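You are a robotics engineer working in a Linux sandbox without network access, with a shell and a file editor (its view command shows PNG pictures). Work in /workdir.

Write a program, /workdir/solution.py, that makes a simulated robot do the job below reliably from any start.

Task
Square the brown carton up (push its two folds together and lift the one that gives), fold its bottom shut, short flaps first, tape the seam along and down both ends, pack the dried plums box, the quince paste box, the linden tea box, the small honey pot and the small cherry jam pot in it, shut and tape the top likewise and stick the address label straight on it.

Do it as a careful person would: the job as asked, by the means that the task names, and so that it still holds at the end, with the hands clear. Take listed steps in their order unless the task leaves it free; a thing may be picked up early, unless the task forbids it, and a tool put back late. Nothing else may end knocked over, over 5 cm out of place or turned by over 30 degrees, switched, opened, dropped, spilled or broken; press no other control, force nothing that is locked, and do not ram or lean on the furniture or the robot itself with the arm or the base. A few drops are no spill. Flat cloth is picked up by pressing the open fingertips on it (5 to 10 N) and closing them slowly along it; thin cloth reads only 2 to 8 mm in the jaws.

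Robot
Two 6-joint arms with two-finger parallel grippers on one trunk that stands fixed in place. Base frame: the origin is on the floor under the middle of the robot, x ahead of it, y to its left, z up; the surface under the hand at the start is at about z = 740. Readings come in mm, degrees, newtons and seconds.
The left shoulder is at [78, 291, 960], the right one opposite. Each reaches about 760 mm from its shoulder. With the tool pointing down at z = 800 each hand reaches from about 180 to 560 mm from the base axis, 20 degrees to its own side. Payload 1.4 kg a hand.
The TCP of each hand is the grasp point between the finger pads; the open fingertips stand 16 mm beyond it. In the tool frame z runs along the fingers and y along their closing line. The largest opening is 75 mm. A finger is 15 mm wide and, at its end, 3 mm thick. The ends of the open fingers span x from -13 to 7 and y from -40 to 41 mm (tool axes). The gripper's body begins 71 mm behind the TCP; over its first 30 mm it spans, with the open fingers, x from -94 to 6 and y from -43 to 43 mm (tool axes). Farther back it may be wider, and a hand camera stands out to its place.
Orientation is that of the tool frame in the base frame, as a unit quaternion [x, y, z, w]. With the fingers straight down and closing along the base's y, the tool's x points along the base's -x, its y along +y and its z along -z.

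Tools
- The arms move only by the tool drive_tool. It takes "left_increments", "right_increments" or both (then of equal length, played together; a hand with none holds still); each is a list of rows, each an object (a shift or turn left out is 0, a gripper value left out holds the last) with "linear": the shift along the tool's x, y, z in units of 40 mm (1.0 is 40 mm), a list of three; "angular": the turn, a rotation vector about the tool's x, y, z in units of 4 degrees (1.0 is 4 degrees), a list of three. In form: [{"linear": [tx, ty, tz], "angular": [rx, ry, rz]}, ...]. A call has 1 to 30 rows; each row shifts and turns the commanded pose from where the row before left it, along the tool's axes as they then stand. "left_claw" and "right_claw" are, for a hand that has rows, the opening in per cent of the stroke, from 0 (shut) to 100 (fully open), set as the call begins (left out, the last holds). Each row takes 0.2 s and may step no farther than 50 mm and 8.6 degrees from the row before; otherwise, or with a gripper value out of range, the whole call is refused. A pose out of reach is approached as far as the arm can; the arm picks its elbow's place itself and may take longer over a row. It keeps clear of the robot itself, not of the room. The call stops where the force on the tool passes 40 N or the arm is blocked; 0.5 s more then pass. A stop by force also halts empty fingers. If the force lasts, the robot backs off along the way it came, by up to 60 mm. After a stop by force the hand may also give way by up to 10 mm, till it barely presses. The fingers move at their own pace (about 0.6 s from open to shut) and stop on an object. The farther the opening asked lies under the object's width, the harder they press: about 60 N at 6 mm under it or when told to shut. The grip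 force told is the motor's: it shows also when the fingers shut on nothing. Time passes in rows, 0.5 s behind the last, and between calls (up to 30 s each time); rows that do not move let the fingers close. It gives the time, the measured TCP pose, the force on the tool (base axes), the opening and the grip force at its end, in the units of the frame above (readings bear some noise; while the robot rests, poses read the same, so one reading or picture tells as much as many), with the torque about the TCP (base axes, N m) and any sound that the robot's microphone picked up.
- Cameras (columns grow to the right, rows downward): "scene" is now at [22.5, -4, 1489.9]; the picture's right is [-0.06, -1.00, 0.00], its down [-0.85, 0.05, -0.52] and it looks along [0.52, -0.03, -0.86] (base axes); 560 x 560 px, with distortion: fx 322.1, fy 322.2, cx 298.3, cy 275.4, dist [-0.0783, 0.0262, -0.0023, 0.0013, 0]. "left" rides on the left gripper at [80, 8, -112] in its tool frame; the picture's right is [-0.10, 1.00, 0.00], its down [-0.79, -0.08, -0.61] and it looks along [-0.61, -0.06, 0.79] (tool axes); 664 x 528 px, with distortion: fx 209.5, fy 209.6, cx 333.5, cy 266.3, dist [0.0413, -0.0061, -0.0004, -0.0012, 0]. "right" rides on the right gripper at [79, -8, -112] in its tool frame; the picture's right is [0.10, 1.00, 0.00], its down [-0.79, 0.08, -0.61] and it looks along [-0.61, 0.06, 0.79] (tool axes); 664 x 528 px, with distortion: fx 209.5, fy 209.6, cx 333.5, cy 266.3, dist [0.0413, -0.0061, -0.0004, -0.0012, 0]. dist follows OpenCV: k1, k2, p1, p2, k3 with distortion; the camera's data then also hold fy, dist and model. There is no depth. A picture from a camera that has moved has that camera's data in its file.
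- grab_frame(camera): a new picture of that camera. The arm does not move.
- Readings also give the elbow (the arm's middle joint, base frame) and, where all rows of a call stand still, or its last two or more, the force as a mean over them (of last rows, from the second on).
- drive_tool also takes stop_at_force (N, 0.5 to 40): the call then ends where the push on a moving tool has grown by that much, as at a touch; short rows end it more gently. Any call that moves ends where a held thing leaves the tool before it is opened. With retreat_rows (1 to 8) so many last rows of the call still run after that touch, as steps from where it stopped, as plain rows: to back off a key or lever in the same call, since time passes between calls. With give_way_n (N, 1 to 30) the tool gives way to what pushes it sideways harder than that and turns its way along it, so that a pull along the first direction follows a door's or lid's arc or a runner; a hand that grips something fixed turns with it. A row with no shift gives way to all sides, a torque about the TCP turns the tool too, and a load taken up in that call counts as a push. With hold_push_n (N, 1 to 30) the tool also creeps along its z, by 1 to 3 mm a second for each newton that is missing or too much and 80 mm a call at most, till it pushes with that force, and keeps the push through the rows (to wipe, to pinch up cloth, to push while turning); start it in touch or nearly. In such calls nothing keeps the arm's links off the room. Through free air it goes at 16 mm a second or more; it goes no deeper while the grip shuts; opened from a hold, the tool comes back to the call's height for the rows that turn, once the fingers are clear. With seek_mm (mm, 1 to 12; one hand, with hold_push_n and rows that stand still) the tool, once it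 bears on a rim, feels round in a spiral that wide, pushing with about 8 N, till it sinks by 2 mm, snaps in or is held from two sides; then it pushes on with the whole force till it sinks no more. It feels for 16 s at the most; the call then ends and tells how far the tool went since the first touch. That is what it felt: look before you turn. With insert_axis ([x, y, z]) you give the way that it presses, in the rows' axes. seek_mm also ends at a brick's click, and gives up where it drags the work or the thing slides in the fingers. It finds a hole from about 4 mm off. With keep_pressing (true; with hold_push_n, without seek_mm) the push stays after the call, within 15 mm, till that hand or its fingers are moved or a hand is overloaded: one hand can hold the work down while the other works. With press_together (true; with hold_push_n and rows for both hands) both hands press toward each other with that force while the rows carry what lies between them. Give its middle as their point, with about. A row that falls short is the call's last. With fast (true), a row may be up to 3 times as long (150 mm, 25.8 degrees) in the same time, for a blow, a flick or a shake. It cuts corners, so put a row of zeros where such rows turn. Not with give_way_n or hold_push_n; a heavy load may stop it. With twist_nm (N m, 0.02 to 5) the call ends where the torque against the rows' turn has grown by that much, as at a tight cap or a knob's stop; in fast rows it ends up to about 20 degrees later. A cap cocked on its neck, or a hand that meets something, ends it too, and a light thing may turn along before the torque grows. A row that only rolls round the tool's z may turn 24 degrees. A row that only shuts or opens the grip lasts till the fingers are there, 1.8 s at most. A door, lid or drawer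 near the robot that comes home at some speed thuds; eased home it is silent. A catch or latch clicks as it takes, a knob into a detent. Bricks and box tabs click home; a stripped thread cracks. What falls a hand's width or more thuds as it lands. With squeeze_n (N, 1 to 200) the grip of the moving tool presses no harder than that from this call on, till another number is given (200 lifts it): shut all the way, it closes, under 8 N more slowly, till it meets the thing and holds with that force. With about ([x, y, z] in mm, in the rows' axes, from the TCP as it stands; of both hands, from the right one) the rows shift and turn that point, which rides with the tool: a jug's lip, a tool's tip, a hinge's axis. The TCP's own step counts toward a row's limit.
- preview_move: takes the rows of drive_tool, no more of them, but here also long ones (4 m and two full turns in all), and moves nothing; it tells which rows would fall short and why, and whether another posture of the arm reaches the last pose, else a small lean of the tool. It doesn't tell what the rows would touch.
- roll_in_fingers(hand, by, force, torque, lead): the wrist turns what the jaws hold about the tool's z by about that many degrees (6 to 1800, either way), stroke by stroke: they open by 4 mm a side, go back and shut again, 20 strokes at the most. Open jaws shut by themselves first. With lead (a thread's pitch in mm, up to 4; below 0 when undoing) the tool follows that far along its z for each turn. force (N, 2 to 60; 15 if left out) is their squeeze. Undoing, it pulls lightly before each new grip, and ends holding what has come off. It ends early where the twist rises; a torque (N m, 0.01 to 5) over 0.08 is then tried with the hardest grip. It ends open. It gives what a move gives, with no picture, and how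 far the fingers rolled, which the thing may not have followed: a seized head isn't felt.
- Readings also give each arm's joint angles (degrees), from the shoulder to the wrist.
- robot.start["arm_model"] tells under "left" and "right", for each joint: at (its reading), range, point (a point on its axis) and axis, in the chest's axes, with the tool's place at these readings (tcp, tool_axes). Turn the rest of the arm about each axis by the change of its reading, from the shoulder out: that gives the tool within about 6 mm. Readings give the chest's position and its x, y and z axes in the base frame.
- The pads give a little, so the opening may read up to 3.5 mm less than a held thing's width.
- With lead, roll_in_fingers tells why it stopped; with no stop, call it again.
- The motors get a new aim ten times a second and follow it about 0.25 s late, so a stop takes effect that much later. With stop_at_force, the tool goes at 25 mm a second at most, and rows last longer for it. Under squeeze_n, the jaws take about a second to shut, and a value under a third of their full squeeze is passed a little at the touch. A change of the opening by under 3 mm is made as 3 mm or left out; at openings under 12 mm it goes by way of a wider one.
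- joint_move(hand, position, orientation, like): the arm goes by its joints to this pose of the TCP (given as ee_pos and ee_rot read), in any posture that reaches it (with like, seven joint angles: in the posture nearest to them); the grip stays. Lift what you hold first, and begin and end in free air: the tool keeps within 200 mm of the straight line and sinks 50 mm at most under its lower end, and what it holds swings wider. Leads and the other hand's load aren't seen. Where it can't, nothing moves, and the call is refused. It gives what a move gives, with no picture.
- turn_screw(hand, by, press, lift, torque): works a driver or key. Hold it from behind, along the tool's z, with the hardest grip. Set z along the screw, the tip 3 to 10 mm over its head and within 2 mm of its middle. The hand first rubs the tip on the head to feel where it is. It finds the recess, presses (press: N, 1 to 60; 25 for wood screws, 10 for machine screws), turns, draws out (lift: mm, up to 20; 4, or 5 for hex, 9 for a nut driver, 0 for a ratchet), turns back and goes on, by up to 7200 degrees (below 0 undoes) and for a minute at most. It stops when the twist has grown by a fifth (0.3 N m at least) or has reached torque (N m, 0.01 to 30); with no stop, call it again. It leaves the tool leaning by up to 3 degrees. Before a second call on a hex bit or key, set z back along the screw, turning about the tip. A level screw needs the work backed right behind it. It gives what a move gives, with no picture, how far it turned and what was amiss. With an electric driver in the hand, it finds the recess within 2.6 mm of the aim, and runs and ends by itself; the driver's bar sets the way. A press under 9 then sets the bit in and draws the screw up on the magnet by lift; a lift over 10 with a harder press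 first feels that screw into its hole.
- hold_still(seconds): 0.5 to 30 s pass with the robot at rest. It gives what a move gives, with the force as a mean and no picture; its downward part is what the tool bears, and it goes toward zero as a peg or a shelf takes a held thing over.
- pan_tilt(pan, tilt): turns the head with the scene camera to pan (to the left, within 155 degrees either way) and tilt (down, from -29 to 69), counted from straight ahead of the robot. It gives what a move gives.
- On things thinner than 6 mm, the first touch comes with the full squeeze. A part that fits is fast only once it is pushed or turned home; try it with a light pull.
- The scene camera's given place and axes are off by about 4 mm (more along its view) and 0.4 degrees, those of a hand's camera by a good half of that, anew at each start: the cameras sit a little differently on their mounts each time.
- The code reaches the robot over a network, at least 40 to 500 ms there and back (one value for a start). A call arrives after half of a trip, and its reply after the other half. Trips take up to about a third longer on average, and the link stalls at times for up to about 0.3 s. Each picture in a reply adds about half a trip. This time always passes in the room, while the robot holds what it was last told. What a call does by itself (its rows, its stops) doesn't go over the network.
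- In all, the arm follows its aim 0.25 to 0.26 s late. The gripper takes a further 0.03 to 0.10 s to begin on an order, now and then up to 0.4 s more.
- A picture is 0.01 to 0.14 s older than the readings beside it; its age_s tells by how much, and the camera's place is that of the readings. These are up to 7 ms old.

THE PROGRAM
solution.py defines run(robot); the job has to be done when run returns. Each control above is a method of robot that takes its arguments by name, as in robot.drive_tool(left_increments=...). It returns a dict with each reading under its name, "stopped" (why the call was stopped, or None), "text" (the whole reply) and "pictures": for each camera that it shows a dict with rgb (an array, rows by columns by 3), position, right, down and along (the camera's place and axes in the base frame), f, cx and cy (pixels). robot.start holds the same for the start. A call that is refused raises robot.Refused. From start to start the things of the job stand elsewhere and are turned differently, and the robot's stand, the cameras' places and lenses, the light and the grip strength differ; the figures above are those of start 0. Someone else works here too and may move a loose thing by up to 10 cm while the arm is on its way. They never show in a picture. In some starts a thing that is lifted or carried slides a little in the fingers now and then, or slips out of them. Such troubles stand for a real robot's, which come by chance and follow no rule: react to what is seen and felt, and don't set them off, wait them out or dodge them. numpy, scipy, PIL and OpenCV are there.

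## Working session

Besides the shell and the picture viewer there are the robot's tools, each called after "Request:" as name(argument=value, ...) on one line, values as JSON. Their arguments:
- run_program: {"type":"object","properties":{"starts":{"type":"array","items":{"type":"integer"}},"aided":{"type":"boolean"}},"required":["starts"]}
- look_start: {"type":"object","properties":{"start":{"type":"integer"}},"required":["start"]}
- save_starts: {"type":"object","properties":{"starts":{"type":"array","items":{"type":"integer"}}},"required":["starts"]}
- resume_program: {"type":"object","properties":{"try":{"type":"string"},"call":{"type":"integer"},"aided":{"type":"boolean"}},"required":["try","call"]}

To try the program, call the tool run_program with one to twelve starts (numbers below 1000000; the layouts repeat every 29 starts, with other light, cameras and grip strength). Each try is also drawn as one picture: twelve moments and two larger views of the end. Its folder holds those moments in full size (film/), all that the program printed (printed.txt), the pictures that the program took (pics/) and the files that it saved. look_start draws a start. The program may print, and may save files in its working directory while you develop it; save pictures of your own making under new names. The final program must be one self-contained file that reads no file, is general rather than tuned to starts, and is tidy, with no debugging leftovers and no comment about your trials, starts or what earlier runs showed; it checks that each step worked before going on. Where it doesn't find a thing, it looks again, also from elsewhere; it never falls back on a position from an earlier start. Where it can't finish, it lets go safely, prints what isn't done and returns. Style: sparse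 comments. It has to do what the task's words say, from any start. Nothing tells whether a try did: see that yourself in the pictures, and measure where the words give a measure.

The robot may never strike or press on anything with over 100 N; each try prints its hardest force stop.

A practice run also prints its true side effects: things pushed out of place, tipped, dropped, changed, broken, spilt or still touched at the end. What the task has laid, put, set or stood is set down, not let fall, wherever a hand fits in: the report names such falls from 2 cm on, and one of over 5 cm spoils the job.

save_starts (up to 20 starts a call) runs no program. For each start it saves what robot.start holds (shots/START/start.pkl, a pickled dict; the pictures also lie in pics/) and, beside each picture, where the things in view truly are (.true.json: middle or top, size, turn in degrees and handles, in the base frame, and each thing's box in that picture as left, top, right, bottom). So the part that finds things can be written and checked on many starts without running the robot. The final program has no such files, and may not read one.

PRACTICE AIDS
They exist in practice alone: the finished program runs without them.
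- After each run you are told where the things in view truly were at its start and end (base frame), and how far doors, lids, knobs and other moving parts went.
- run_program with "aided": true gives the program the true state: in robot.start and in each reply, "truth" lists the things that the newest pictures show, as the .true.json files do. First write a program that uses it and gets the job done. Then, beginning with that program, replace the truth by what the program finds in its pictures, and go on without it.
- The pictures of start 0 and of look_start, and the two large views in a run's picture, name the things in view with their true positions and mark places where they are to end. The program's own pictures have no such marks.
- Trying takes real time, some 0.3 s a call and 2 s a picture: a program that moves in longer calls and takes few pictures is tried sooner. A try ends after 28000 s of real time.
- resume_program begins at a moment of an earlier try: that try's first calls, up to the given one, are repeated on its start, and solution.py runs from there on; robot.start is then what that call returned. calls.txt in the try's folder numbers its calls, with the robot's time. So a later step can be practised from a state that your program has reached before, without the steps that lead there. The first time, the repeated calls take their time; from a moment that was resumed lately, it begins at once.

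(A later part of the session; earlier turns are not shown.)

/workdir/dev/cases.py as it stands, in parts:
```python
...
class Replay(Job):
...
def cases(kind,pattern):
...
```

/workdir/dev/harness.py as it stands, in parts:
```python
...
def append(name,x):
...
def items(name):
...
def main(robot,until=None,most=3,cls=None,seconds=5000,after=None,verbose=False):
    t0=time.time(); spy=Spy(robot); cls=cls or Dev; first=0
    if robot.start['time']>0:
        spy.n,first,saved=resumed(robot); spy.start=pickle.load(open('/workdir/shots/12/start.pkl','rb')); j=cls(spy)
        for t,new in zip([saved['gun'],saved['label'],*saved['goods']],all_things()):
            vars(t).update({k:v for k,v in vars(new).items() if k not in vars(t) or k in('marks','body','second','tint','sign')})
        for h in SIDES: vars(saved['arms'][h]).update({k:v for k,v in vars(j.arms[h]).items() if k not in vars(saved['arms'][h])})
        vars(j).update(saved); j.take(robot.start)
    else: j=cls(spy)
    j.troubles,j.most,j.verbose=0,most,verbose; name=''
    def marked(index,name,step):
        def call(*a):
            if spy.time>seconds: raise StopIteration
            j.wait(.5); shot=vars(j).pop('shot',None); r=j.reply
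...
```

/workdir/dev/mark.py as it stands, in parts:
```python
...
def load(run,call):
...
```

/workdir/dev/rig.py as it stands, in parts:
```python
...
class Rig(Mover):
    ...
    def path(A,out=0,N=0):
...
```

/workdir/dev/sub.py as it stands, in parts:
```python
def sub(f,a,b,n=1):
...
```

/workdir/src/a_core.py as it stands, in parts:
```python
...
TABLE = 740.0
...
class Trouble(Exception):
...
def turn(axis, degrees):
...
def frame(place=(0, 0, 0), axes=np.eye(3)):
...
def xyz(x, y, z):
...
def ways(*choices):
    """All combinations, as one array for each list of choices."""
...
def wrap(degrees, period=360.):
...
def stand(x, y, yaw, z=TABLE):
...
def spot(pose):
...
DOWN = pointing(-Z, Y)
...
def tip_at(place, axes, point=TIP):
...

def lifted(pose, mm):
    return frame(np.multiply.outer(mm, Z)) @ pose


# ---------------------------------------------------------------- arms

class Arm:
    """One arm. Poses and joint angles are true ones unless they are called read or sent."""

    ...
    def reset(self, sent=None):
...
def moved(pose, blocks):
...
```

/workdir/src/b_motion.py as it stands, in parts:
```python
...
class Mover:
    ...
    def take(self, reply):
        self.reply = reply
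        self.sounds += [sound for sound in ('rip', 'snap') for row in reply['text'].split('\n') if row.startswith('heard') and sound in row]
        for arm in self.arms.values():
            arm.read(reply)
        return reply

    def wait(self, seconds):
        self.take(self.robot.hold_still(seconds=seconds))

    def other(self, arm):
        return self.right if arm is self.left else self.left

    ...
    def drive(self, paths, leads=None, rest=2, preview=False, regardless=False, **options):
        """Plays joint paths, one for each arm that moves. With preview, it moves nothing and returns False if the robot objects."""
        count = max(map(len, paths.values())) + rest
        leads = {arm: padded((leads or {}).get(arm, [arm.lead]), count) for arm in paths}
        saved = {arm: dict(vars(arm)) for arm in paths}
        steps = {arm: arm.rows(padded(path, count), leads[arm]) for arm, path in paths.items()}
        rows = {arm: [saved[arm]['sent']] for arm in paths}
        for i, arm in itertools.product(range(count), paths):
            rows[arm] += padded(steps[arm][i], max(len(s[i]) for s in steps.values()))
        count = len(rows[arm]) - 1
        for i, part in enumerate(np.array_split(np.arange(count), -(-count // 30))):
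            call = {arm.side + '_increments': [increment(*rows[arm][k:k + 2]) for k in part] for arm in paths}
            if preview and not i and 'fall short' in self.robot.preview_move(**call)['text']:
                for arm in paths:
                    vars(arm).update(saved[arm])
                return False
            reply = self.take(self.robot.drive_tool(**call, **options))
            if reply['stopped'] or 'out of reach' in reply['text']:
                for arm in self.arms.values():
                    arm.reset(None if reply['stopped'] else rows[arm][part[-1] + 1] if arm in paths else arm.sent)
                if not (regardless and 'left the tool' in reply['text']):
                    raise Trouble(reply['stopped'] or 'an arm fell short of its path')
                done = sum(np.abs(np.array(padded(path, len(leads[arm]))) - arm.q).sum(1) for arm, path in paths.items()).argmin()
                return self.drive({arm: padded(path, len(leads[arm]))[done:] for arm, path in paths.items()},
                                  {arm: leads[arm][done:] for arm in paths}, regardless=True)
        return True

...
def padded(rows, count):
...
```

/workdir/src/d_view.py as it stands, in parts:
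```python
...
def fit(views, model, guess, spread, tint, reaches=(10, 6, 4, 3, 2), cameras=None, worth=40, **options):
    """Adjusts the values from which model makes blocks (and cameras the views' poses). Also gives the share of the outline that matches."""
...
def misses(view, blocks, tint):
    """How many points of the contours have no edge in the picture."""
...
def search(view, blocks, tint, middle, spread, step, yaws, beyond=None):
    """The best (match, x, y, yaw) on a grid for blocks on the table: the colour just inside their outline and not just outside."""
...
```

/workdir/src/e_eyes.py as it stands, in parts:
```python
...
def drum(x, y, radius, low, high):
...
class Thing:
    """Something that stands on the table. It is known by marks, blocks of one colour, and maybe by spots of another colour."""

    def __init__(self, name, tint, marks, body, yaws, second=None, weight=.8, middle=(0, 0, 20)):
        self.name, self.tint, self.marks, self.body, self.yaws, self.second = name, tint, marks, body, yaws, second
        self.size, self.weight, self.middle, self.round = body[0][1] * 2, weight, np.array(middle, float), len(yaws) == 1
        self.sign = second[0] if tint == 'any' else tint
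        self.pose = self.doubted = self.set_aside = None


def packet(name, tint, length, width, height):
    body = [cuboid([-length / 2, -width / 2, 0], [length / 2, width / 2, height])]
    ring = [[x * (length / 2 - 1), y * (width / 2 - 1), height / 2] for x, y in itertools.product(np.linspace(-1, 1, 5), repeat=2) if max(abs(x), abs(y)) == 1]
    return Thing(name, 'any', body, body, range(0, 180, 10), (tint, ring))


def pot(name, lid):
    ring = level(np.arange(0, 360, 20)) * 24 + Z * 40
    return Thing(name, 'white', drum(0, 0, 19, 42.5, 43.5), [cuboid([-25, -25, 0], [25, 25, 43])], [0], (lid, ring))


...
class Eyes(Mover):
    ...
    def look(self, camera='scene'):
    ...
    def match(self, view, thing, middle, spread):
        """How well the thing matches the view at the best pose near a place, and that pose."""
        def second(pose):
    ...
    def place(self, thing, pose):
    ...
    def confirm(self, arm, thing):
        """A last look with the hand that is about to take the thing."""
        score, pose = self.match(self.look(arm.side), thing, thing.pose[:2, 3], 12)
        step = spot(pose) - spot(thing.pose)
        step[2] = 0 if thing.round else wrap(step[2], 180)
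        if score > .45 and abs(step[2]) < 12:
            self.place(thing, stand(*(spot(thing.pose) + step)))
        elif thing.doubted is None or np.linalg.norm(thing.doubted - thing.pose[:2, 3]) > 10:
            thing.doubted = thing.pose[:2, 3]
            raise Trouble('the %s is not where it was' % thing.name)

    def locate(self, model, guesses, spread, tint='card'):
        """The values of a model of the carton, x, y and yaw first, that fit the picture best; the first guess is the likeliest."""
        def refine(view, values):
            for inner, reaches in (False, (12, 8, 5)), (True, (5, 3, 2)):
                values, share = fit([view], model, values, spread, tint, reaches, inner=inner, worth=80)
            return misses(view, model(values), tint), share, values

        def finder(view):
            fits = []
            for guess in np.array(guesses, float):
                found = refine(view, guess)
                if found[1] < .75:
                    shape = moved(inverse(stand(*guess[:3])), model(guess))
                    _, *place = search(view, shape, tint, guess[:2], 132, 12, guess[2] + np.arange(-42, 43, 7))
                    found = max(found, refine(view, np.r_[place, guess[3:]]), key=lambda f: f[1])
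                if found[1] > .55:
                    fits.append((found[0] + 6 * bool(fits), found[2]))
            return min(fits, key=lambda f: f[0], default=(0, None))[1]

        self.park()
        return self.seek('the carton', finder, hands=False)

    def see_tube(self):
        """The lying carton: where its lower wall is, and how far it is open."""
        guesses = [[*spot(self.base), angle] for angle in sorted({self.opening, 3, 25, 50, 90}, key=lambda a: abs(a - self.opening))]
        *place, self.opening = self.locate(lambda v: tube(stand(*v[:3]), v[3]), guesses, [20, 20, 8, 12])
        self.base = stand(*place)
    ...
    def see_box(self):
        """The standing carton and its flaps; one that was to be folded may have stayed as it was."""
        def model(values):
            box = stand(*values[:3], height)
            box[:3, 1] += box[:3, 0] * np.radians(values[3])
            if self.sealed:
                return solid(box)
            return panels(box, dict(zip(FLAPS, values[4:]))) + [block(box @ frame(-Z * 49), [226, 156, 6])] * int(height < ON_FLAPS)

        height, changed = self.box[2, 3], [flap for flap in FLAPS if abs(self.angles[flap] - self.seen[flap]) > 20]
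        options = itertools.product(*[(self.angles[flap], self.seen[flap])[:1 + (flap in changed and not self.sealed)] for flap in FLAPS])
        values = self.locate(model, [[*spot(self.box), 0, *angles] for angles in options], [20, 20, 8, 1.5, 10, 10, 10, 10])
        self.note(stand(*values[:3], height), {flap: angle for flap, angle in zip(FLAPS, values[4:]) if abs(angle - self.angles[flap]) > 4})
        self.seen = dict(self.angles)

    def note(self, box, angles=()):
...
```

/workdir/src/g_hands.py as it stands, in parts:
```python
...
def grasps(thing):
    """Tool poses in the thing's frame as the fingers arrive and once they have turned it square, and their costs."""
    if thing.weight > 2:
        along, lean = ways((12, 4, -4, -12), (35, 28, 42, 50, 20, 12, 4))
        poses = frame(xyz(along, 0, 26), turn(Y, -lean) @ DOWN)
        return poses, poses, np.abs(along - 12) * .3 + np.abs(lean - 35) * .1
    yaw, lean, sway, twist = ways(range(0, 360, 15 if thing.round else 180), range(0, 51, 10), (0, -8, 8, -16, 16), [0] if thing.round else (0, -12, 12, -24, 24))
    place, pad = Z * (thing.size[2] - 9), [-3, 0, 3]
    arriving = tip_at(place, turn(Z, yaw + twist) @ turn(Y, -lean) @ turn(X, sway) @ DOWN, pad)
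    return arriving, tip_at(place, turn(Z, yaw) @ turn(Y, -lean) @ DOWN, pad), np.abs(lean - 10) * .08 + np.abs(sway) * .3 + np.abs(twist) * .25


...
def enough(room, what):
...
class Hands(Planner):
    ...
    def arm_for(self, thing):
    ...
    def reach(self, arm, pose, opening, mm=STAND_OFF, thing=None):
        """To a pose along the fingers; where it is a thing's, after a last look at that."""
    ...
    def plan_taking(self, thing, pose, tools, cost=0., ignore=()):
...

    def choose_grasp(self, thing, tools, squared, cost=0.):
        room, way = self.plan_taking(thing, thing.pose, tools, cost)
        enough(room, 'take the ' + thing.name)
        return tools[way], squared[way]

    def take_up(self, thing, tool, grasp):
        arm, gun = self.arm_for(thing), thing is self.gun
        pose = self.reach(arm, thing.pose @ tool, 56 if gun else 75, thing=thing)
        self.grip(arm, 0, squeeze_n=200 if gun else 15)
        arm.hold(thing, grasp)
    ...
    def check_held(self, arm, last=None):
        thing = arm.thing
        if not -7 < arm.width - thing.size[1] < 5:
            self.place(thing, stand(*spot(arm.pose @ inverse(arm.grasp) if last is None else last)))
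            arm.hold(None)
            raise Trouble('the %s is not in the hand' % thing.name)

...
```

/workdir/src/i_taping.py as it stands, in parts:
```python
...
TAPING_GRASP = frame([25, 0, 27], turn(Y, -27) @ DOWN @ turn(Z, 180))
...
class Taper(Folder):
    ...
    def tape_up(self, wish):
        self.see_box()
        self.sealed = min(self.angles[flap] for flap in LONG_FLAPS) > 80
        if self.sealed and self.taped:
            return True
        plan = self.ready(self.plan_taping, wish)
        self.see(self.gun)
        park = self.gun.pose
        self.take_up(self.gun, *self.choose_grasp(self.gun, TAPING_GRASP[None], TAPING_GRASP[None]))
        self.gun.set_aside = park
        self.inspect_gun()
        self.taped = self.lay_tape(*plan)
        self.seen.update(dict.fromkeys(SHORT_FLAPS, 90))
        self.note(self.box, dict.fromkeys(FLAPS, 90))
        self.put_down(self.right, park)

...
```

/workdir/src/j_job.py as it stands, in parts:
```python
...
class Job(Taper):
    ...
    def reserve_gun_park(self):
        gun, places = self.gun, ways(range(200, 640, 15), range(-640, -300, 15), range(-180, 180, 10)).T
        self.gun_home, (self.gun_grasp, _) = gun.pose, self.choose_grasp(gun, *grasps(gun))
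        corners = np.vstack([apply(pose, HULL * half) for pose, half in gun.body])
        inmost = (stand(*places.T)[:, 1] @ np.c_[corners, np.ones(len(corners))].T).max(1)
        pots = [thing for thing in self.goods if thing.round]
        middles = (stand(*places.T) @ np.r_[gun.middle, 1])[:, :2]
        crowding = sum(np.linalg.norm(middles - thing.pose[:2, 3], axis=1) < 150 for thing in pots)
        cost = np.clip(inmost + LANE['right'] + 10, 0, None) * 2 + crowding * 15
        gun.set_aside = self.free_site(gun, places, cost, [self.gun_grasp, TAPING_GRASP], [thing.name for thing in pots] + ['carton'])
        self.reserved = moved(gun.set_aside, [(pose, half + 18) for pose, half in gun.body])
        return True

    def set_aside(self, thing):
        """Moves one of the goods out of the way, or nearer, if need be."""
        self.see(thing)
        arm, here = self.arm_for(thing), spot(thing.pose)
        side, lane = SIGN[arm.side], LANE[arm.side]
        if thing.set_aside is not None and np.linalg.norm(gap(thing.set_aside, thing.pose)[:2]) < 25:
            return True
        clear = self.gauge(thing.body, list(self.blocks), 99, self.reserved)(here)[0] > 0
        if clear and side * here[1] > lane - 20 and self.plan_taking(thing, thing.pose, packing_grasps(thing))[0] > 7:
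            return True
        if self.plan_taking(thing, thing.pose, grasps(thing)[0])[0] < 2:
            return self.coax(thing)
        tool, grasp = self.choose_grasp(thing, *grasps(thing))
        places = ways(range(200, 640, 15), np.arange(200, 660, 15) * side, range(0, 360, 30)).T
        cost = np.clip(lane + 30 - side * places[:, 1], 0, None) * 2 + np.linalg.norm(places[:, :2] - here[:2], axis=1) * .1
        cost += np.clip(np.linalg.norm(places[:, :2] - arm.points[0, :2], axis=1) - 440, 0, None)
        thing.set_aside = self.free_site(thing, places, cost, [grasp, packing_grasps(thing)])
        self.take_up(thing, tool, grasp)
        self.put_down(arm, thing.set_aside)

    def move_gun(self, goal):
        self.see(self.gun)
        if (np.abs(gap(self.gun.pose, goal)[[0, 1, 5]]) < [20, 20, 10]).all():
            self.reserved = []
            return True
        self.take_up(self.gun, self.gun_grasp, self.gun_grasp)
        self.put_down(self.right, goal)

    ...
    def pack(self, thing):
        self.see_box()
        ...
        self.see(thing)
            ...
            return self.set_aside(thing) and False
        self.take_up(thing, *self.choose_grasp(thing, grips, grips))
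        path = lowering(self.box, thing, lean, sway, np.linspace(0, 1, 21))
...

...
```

View /workdir/dev/m.png

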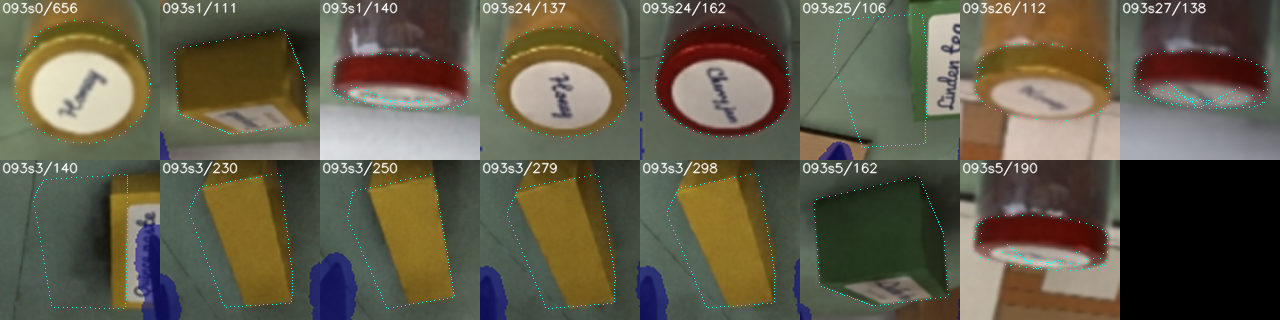

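```bash
cd /workdir; export OMP_NUM_THREADS=1 OPENBLAS_NUM_THREADS=1; rm /tmp/conf.pkl; cat > /tmp/e.py <<'E'
import sys; sys.path[:0]=['/workdir/dev']
from sub import sub
E='e_eyes.py'; G='g_hands.py'; J='j_job.py'; I='i_taping.py'
sub(E,'''    """Something that stands on the table. It is known by marks, blocks of one colour, and maybe by spots of another colour."""

    def __init__(self, name, tint, marks, body, yaws, second=None, weight=.8, middle=(0, 0, 20)):
''','''    """Something that stands on the table. It is known by marks, blocks of one colour, and maybe by spots of another colour.
    From close by, other blocks and their colour may serve better."""

    def __init__(self, name, tint, marks, body, yaws, second=None, close=None, weight=.8, middle=(0, 0, 20)):
''')
sub(E,'''        self.sign = second[0] if tint == 'any' else tint
''','''        self.sign, self.close = second[0] if tint == 'any' else tint, close or (tint, marks)
''')
sub(E,"range(0, 180, 10), (tint, ring))","range(0, 180, 10), (tint, ring), (tint, body))")
sub(E,"[0], (lid, ring))","[0], (lid, ring), (lid, drum(0, 0, 25.5, 33, 43)))")
sub(E,'''        score, pose = self.match(self.look(arm.side), thing, thing.pose[:2, 3], 12)
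        step = spot(pose) - spot(thing.pose)
        step[2] = 0 if thing.round else wrap(step[2], 180)
        if score > .45 and abs(step[2]) < 12:
            self.place(thing, stand(*(spot(thing.pose) + step)))
''','''        view, here, (tint, shape), turns = self.look(arm.side), spot(thing.pose), thing.close, .1 if thing.round else 6
        _, *guess = search(view, shape, tint, here[:2], 15, 3, here[2] + np.array([-turns, 0, turns]))
        values, share = fit([view], lambda v: moved(stand(*v), shape), [*guess, TABLE], [6, 6, turns, 2.5], tint, (10, 6, 4, 3), step=4)
        if share > (.35 if thing.round else .55):
            self.place(thing, stand(*values))
''')
sub(G,'''    """Tool poses in the thing's frame as the fingers arrive and once they have turned it square, and their costs."""''','''    """Tool poses in the thing's frame, and their costs."""''')
sub(G,'''        poses = frame(xyz(along, 0, 26), turn(Y, -lean) @ DOWN)
        return poses, poses, np.abs(along - 12) * .3 + np.abs(lean - 35) * .1
''','''        return frame(xyz(along, 0, 26), turn(Y, -lean) @ DOWN), np.abs(along - 12) * .3 + np.abs(lean - 35) * .1
''')
sub(G,'''    place, pad = Z * (thing.size[2] - 9), [-3, 0, 3]
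    arriving = tip_at(place, turn(Z, yaw + twist) @ turn(Y, -lean) @ turn(X, sway) @ DOWN, pad)
    return arriving, tip_at(place, turn(Z, yaw) @ turn(Y, -lean) @ DOWN, pad), np.abs(lean - 10) * .08 + np.abs(sway) * .3 + np.abs(twist) * .25
''','''    poses = tip_at(Z * (thing.size[2] - 6), turn(Z, yaw + twist) @ turn(Y, -lean) @ turn(X, sway) @ DOWN, [-3, 0, 3])
    clear = (poses[:, 2] @ ways([6], (-40, 40), [15], [1])).min(1) > 4
    return poses[clear], (np.abs(lean - 10) * .08 + np.abs(sway) * .4 + np.abs(twist) * .35)[clear]
''')
sub(G,'''    def choose_grasp(self, thing, tools, squared, cost=0.):
        room, way = self.plan_taking(thing, thing.pose, tools, cost)
        enough(room, 'take the ' + thing.name)
        return tools[way], squared[way]

    def take_up(self, thing, tool, grasp):
        arm, gun = self.arm_for(thing), thing is self.gun
        pose = self.reach(arm, thing.pose @ tool, 56 if gun else 75, thing=thing)
''','''    def choose_grasp(self, thing, tools, cost=0.):
        room, way = self.plan_taking(thing, thing.pose, tools, cost)
        enough(room, 'take the ' + thing.name)
        return tools[way]

    def take_up(self, thing, grasp):
        arm, gun = self.arm_for(thing), thing is self.gun
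        pose = self.reach(arm, thing.pose @ grasp, 56 if gun else 75, thing=thing)
''')
sub(G,'''        thing = arm.thing
        if not -7 < arm.width - thing.size[1] < 5:
''','''        thing = arm.thing
        askew = np.abs(arm.grasp[:3, 1]) @ [0 if thing.round else 32, 0, 16]
        if not -7 < arm.width - thing.size[1] < 5 + askew:
''')
sub(I,"self.take_up(self.gun, *self.choose_grasp(self.gun, TAPING_GRASP[None], TAPING_GRASP[None]))","self.take_up(self.gun, self.choose_grasp(self.gun, TAPING_GRASP[None]))")
sub(J,"self.gun_home, (self.gun_grasp, _) = gun.pose, self.choose_grasp(gun, *grasps(gun))","self.gun_home, self.gun_grasp = gun.pose, self.choose_grasp(gun, *grasps(gun))")
sub(J,"tool, grasp = self.choose_grasp(thing, *grasps(thing))","grasp = self.choose_grasp(thing, *grasps(thing))")
sub(J,"self.take_up(thing, tool, grasp)","self.take_up(thing, grasp)")
sub(J,"self.take_up(self.gun, self.gun_grasp, self.gun_grasp)","self.take_up(self.gun, self.gun_grasp)")
sub(J,"self.take_up(thing, *self.choose_grasp(thing, grips, grips))","self.take_up(thing, self.choose_grasp(thing, grips))")
E
python3 /tmp/e.py; sed -i "s/k in('marks','body','second','tint','sign')/k in('marks','body','second','tint','sign','close')/" dev/mark.py dev/harness.py; cat dev/plot.py | cut -c1-250; cat > /tmp/p.py <<'E'
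import sys; sys.path[:0]=['/workdir/src','/workdir/dev']
from mark import *
j=load('093_start2',155); t=j.goods[3]; j.place(t,stand(555.5,-417.8,0))
print({k.name:spot(k.pose) for k in (j.gun,j.label,*j.goods)},spot(j.gun.set_aside),spot(j.leaflet))
for ig in [(),('tape gun',),('honey pot',),('leaflet',),('carton',)]: print(ig,j.plan_taking(t,t.pose,grasps(t)[0],ignore=ig)[0])
E
python3 /tmp/p.py
```

```text
"""top view of a job's blocks: plot(j) -> image"""
import cv2,numpy as np
from a_core import *
def plot(j,extra=(),scale=.42,title=''):
    im=np.full((int(900*scale),int(1500*scale),3),255,'u1'); px=lambda P:np.c_[750-P[:,1],950-P[:,0]]*scale
    def draw(bl,c):
        for pose,half in bl: cv2.polylines(im,[cv2.convexHull(px(apply(pose,ways(*[[-1,1]]*3).T*half)).astype(np.int32))],True,c,1)
    for n,bl in j.blocks.items(): draw(bl,{'table':(0,160,0),'carton':(170,100,30),'tape gun':(220,0,0),'leaflet':(150,150,150),'address label':(0,0,0)}.get(n,(0,0,255)))
    draw(BODY[:1],(90,90,90)); draw(extra,(255,0,255)); cv2.putText(im,title,(4,16),0,.5,(0,0,0)); return im
{'tape gun': array([ 400. , -277.9,   -7.6]), 'address label': array([552.1, 276.3,  16.8]), 'dried plums box': array([387.9, 349.2,  31. ]), 'linden tea box': array([482.1, 498.7, 131. ]), 'honey pot': array([ 415.4, -475.5, -180. ]), 'cherry jam pot': array([ 555.5, -417.8,    0. ]), 'quince paste box': array([707.5, 421.6, 114.9])} [ 530. -535.   50.] [741.7  89.8   5.8]
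() -14.78591728278866
('tape gun',) -14.78591728278866
('honey pot',) -14.78591728278866
('leaflet',) -14.78591728278866
('carton',) -14.78591728278866
```

```bash
cd /workdir; export OMP_NUM_THREADS=1 OPENBLAS_NUM_THREADS=1; cat >> /tmp/p.py <<'E'
print(j.right.thing and j.right.thing.name, len(j.right.load), j.right.width)
E
python3 /tmp/p.py | tail -1; sed -n '/^  148/,/^  155/p' runs/093_start2/log.txt | cut -c1-200
```

```text
cherry jam pot 1 0.0
  148   201    truth snap tube 2 [432.9  72.1 819.4] x [   0.7 -100.     1.6] z [100.    0.7   0.3]
  155   212 MARK 5 move the cherry jam pot out of the way
```

```bash
cd /workdir; export OMP_NUM_THREADS=1 OPENBLAS_NUM_THREADS=1; cat > /tmp/e.py <<'E'
import sys; sys.path[:0]=['/workdir/dev']
from sub import sub
A='a_core.py'; B='b_motion.py'; E='e_eyes.py'; G='g_hands.py'; H='h_folding.py'; J='j_job.py'; I='i_taping.py'
sub(A,'''def lifted(pose, mm):
    return frame(np.multiply.outer(mm, Z)) @ pose
''','''def lifted(pose, mm):
    return frame(np.multiply.outer(mm, Z)) @ pose


def wrench(poses, points, forces, torques=0.):
    """Forces at points as forces and torques (N mm) at the tool's poses."""
    return np.concatenate(np.broadcast_arrays(forces, np.cross(points - poses[..., :3, 3], forces) + torques), -1)
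''')
sub(B,'''                for arm in self.arms.values():
                    arm.reset(None if reply['stopped'] else rows[arm][part[-1] + 1] if arm in paths else arm.sent)
                if not (regardless and 'left the tool' in reply['text']):
                    raise Trouble(reply['stopped'] or 'an arm fell short of its path')
                done = sum(np.abs(np.array(padded(path, len(leads[arm]))) - arm.q).sum(1) for arm, path in paths.items()).argmin()
                return self.drive({arm: padded(path, len(leads[arm]))[done:] for arm, path in paths.items()},
                                  {arm: leads[arm][done:] for arm in paths}, regardless=True)
        return True
''','''                plan = {arm: np.array([padded(paths.get(arm, [arm.aim]), length), padded(leads.get(arm, [arm.lead]), length)]) for arm in self.arms.values()}
                for arm in plan:
                    arm.reset(None if reply['stopped'] else rows[arm][part[-1] + 1] if arm in paths else arm.sent)
                return self.resume(plan, reply['stopped'] or 'an arm fell short of its path', regardless)
        return True

    def resume(self, plan, reason, regardless):
        """Goes on after a harmless stop; a joint that presses hard counts as blocked, and then presses less."""
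        done = sum(np.abs(path - arm.q).sum(1) for arm, (path, _) in plan.items()).argmin()
        pressing = 'blocked' in reason and max(np.abs(lead[done:]).max() for _, lead in plan.values()) > 7
        if not (pressing or regardless and 'left the tool' in reason):
            raise Trouble(reason)
        return self.drive({arm: path[done:] for arm, (path, _) in plan.items()},
                          {arm: lead[done:] * (.75 if pressing else 1) for arm, (_, lead) in plan.items()}, regardless=regardless)
''')
sub(B,'''        count = max(map(len, paths.values())) + rest
        leads = {arm: padded((leads or {}).get(arm, [arm.lead]), count) for arm in paths}
        saved = {arm: dict(vars(arm)) for arm in paths}
        steps = {arm: arm.rows(padded(path, count), leads[arm]) for arm, path in paths.items()}
        rows = {arm: [saved[arm]['sent']] for arm in paths}
        for i, arm in itertools.product(range(count), paths):
''','''        length = max(map(len, paths.values())) + rest
        plan = {arm: np.array([padded(paths.get(arm, [arm.aim]), length), padded((leads or {}).get(arm, [arm.lead]), length)]) for arm in self.arms.values()}
        saved = {arm: dict(vars(arm)) for arm in paths}
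        rows, steps = {arm: [arm.sent] for arm in paths}, {arm: arm.rows(*plan[arm]) for arm in paths}
        for i, arm in itertools.product(range(length), paths):
''')
sub(B,'''                plan = {arm: np.array([padded(paths.get(arm, [arm.aim]), length), padded(leads.get(arm, [arm.lead]), length)]) for arm in self.arms.values()}
''','')

# flaps: scan for other angles
sub(E,'''    def locate(self, model, guesses, spread, tint='card'):
        """The values of a model of the carton, x, y and yaw first, that fit the picture best; the first guess is the likeliest."""
''','''    def locate(self, model, guesses, spread, options=(), tint='card'):
        """The values of a model of the carton, x, y and yaw first, that fit the picture best. The first guess is the likeliest;
        options are (index, value) to try besides."""
''')
sub(E,'''                if found[1] > .55:
                    fits.append((found[0] + 6 * bool(fits), found[2]))
            return min(fits, key=lambda f: f[0], default=(0, None))[1]
''','''                if found[1] > .55:
                    fits.append((found[0] + 6 * bool(fits), found[2]))
            least, best = min(fits, key=lambda f: f[0], default=(0, None))
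            for index, value in options if fits else ():
                other = np.r_[best[:index], value, best[index + 1:]]
                if abs(value - best[index]) > 15 and misses(view, model(other), tint) < least:
                    missed, _, other = refine(view, other)
                    if missed < least - 9:
                        least, best = missed, other
            return best
''')
sub(E,'''        options = itertools.product(*[(self.angles[flap], self.seen[flap])[:1 + (flap in changed and not self.sealed)] for flap in FLAPS])
        values = self.locate(model, [[*spot(self.box), 0, *angles] for angles in options], [20, 20, 8, 1.5, 10, 10, 10, 10])
        self.note(stand(*values[:3], height), {flap: angle for flap, angle in zip(FLAPS, values[4:]) if abs(angle - self.angles[flap]) > 4})
        self.seen = dict(self.angles)
''','''        guesses = itertools.product(*[(self.angles[flap], self.seen[flap])[:1 + (flap in changed and not self.sealed)] for flap in FLAPS])
        options = [*itertools.product((6, 7), (-15, 0, 25, 35, 45, 55, 90)), *itertools.product((4, 5), (0, 25, 50, 80))] * (not self.sealed)
        values = self.locate(model, [[*spot(self.box), 0, *angles] for angles in guesses], [20, 20, 8, 1.5, 10, 10, 10, 10], options)
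        self.seen = dict(zip(FLAPS, values[4:]))
        self.note(stand(*values[:3], height), {flap: angle for flap, angle in self.seen.items() if abs(angle - self.angles[flap]) > 4})
''')
E
python3 /tmp/e.py; cat > /tmp/a.py <<'E'
import sys; sys.path[:0]=['/workdir/src','/workdir/dev']
from cases import *
import e_eyes
L=Job.locate; raw=[]
def spy(s,m,g,sp,o=()):
    u=s.used; raw.append(L(s,m,g,sp)); s.used=u; t=time.time(); raw.append(L(s,m,g,sp,o)); raw.append(time.time()-t); return raw[-2]
Replay.locate=spy; n=0; T=0
for name,j,args in cases('box','093_*'):
    if j.sealed: continue
    try: j.see_box()
    except (Out,Trouble): print(name,'NOT FOUND'); continue
    n+=1; T+=raw[-1]
    if np.abs(raw[-2]-raw[-3]).max()>5: print(name,raw[-3][4:],'->',raw[-2][4:])
print(n,T/n)
E
timeout 560 python3 /tmp/a.py
```

```text
093s0/379 [85.8 87.5 28.8 42. ] -> [85.8 87.5 28.1 86.5]
093s0/381 [85.9 87.7 29.2 42.2] -> [85.9 87.7 28.1 85.6]
093s1/379 [ 89.   88.9  24.9 -10. ] -> [88.8 88.9 27.  79.5]
093s1/398 [ 88.9  89.9  24.5 -10.5] -> [88.4 89.9 26.8 79.5]
093s1/418 [ 88.8  90.3  24.7 -10.3] -> [88.8 90.3 26.8 93. ]
093s1/441 [ 88.8  89.9  24.8 -10.3] -> [88.8 89.9 26.8 93. ]
093s1/461 [ 88.4  89.6  24.9 -10.4] -> [88.4 89.6 26.7 93. ]
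093s25/430 [87.7 86.2 28.5  0. ] -> [89.3 86.4 91.5 44.7]
093s25/456 [88.1 86.2 28.2  0. ] -> [89.6 86.4 91.5 44.8]
093s27/354 [84.9 84.9 28.1 41.2] -> [84.9 84.9 27.9 90.6]
093s27/356 [84.7 84.9 27.6 40.3] -> [84.7 84.9 27.5 90.2]
093s27/554 [-0.6  2.  -1.3 -0.5] -> [-0.8  2.2 60.7 -0.4]
093s27/556 [-0.7  1.3 -0.9 -0.5] -> [-0.8  2.  60.1 -0.4]
093s27/652 [-0.8  0.5 -0.5 -0.4] -> [-0.8 80.  -0.5 -0.4]
093s27/833 [86.  85.6 31.8  0. ] -> [86.1 85.5 32.1 90.5]
093s27/857 [86.  84.9 31.8  0. ] -> [86.  85.4 32.1 90.2]
093s27/879 [86.  84.8 31.7  0. ] -> [86.  85.1 31.9 90.1]
093s27/904 [86.  85.9 31.8  0. ] -> [85.9 86.  32.  90. ]
093s27/926 [86.  85.  31.8  0. ] -> [86.  83.8 32.  90. ]
093s28/358 [85.7 87.4 28.6 41.5] -> [85.7 87.4 28.8 91.9]
093s28/360 [85.7 87.9 29.  41.1] -> [86.2 87.9 28.9 92.2]
093s5/431 [85.1 87.  27.6 40.2] -> [85.1 87.  22.8 82.9]
093s5/433 [85.2 86.8 27.6 40.2] -> [85.2 86.8 23.2 82.9]
093s5/563 [88.8 87.  44.6 29.3] -> [88.4 89.2 44.6 91.2]
093s5/675 [87.7 88.4 50.4 29.3] -> [88.  90.8 50.9 91.2]
155 0.44778048761429323
```

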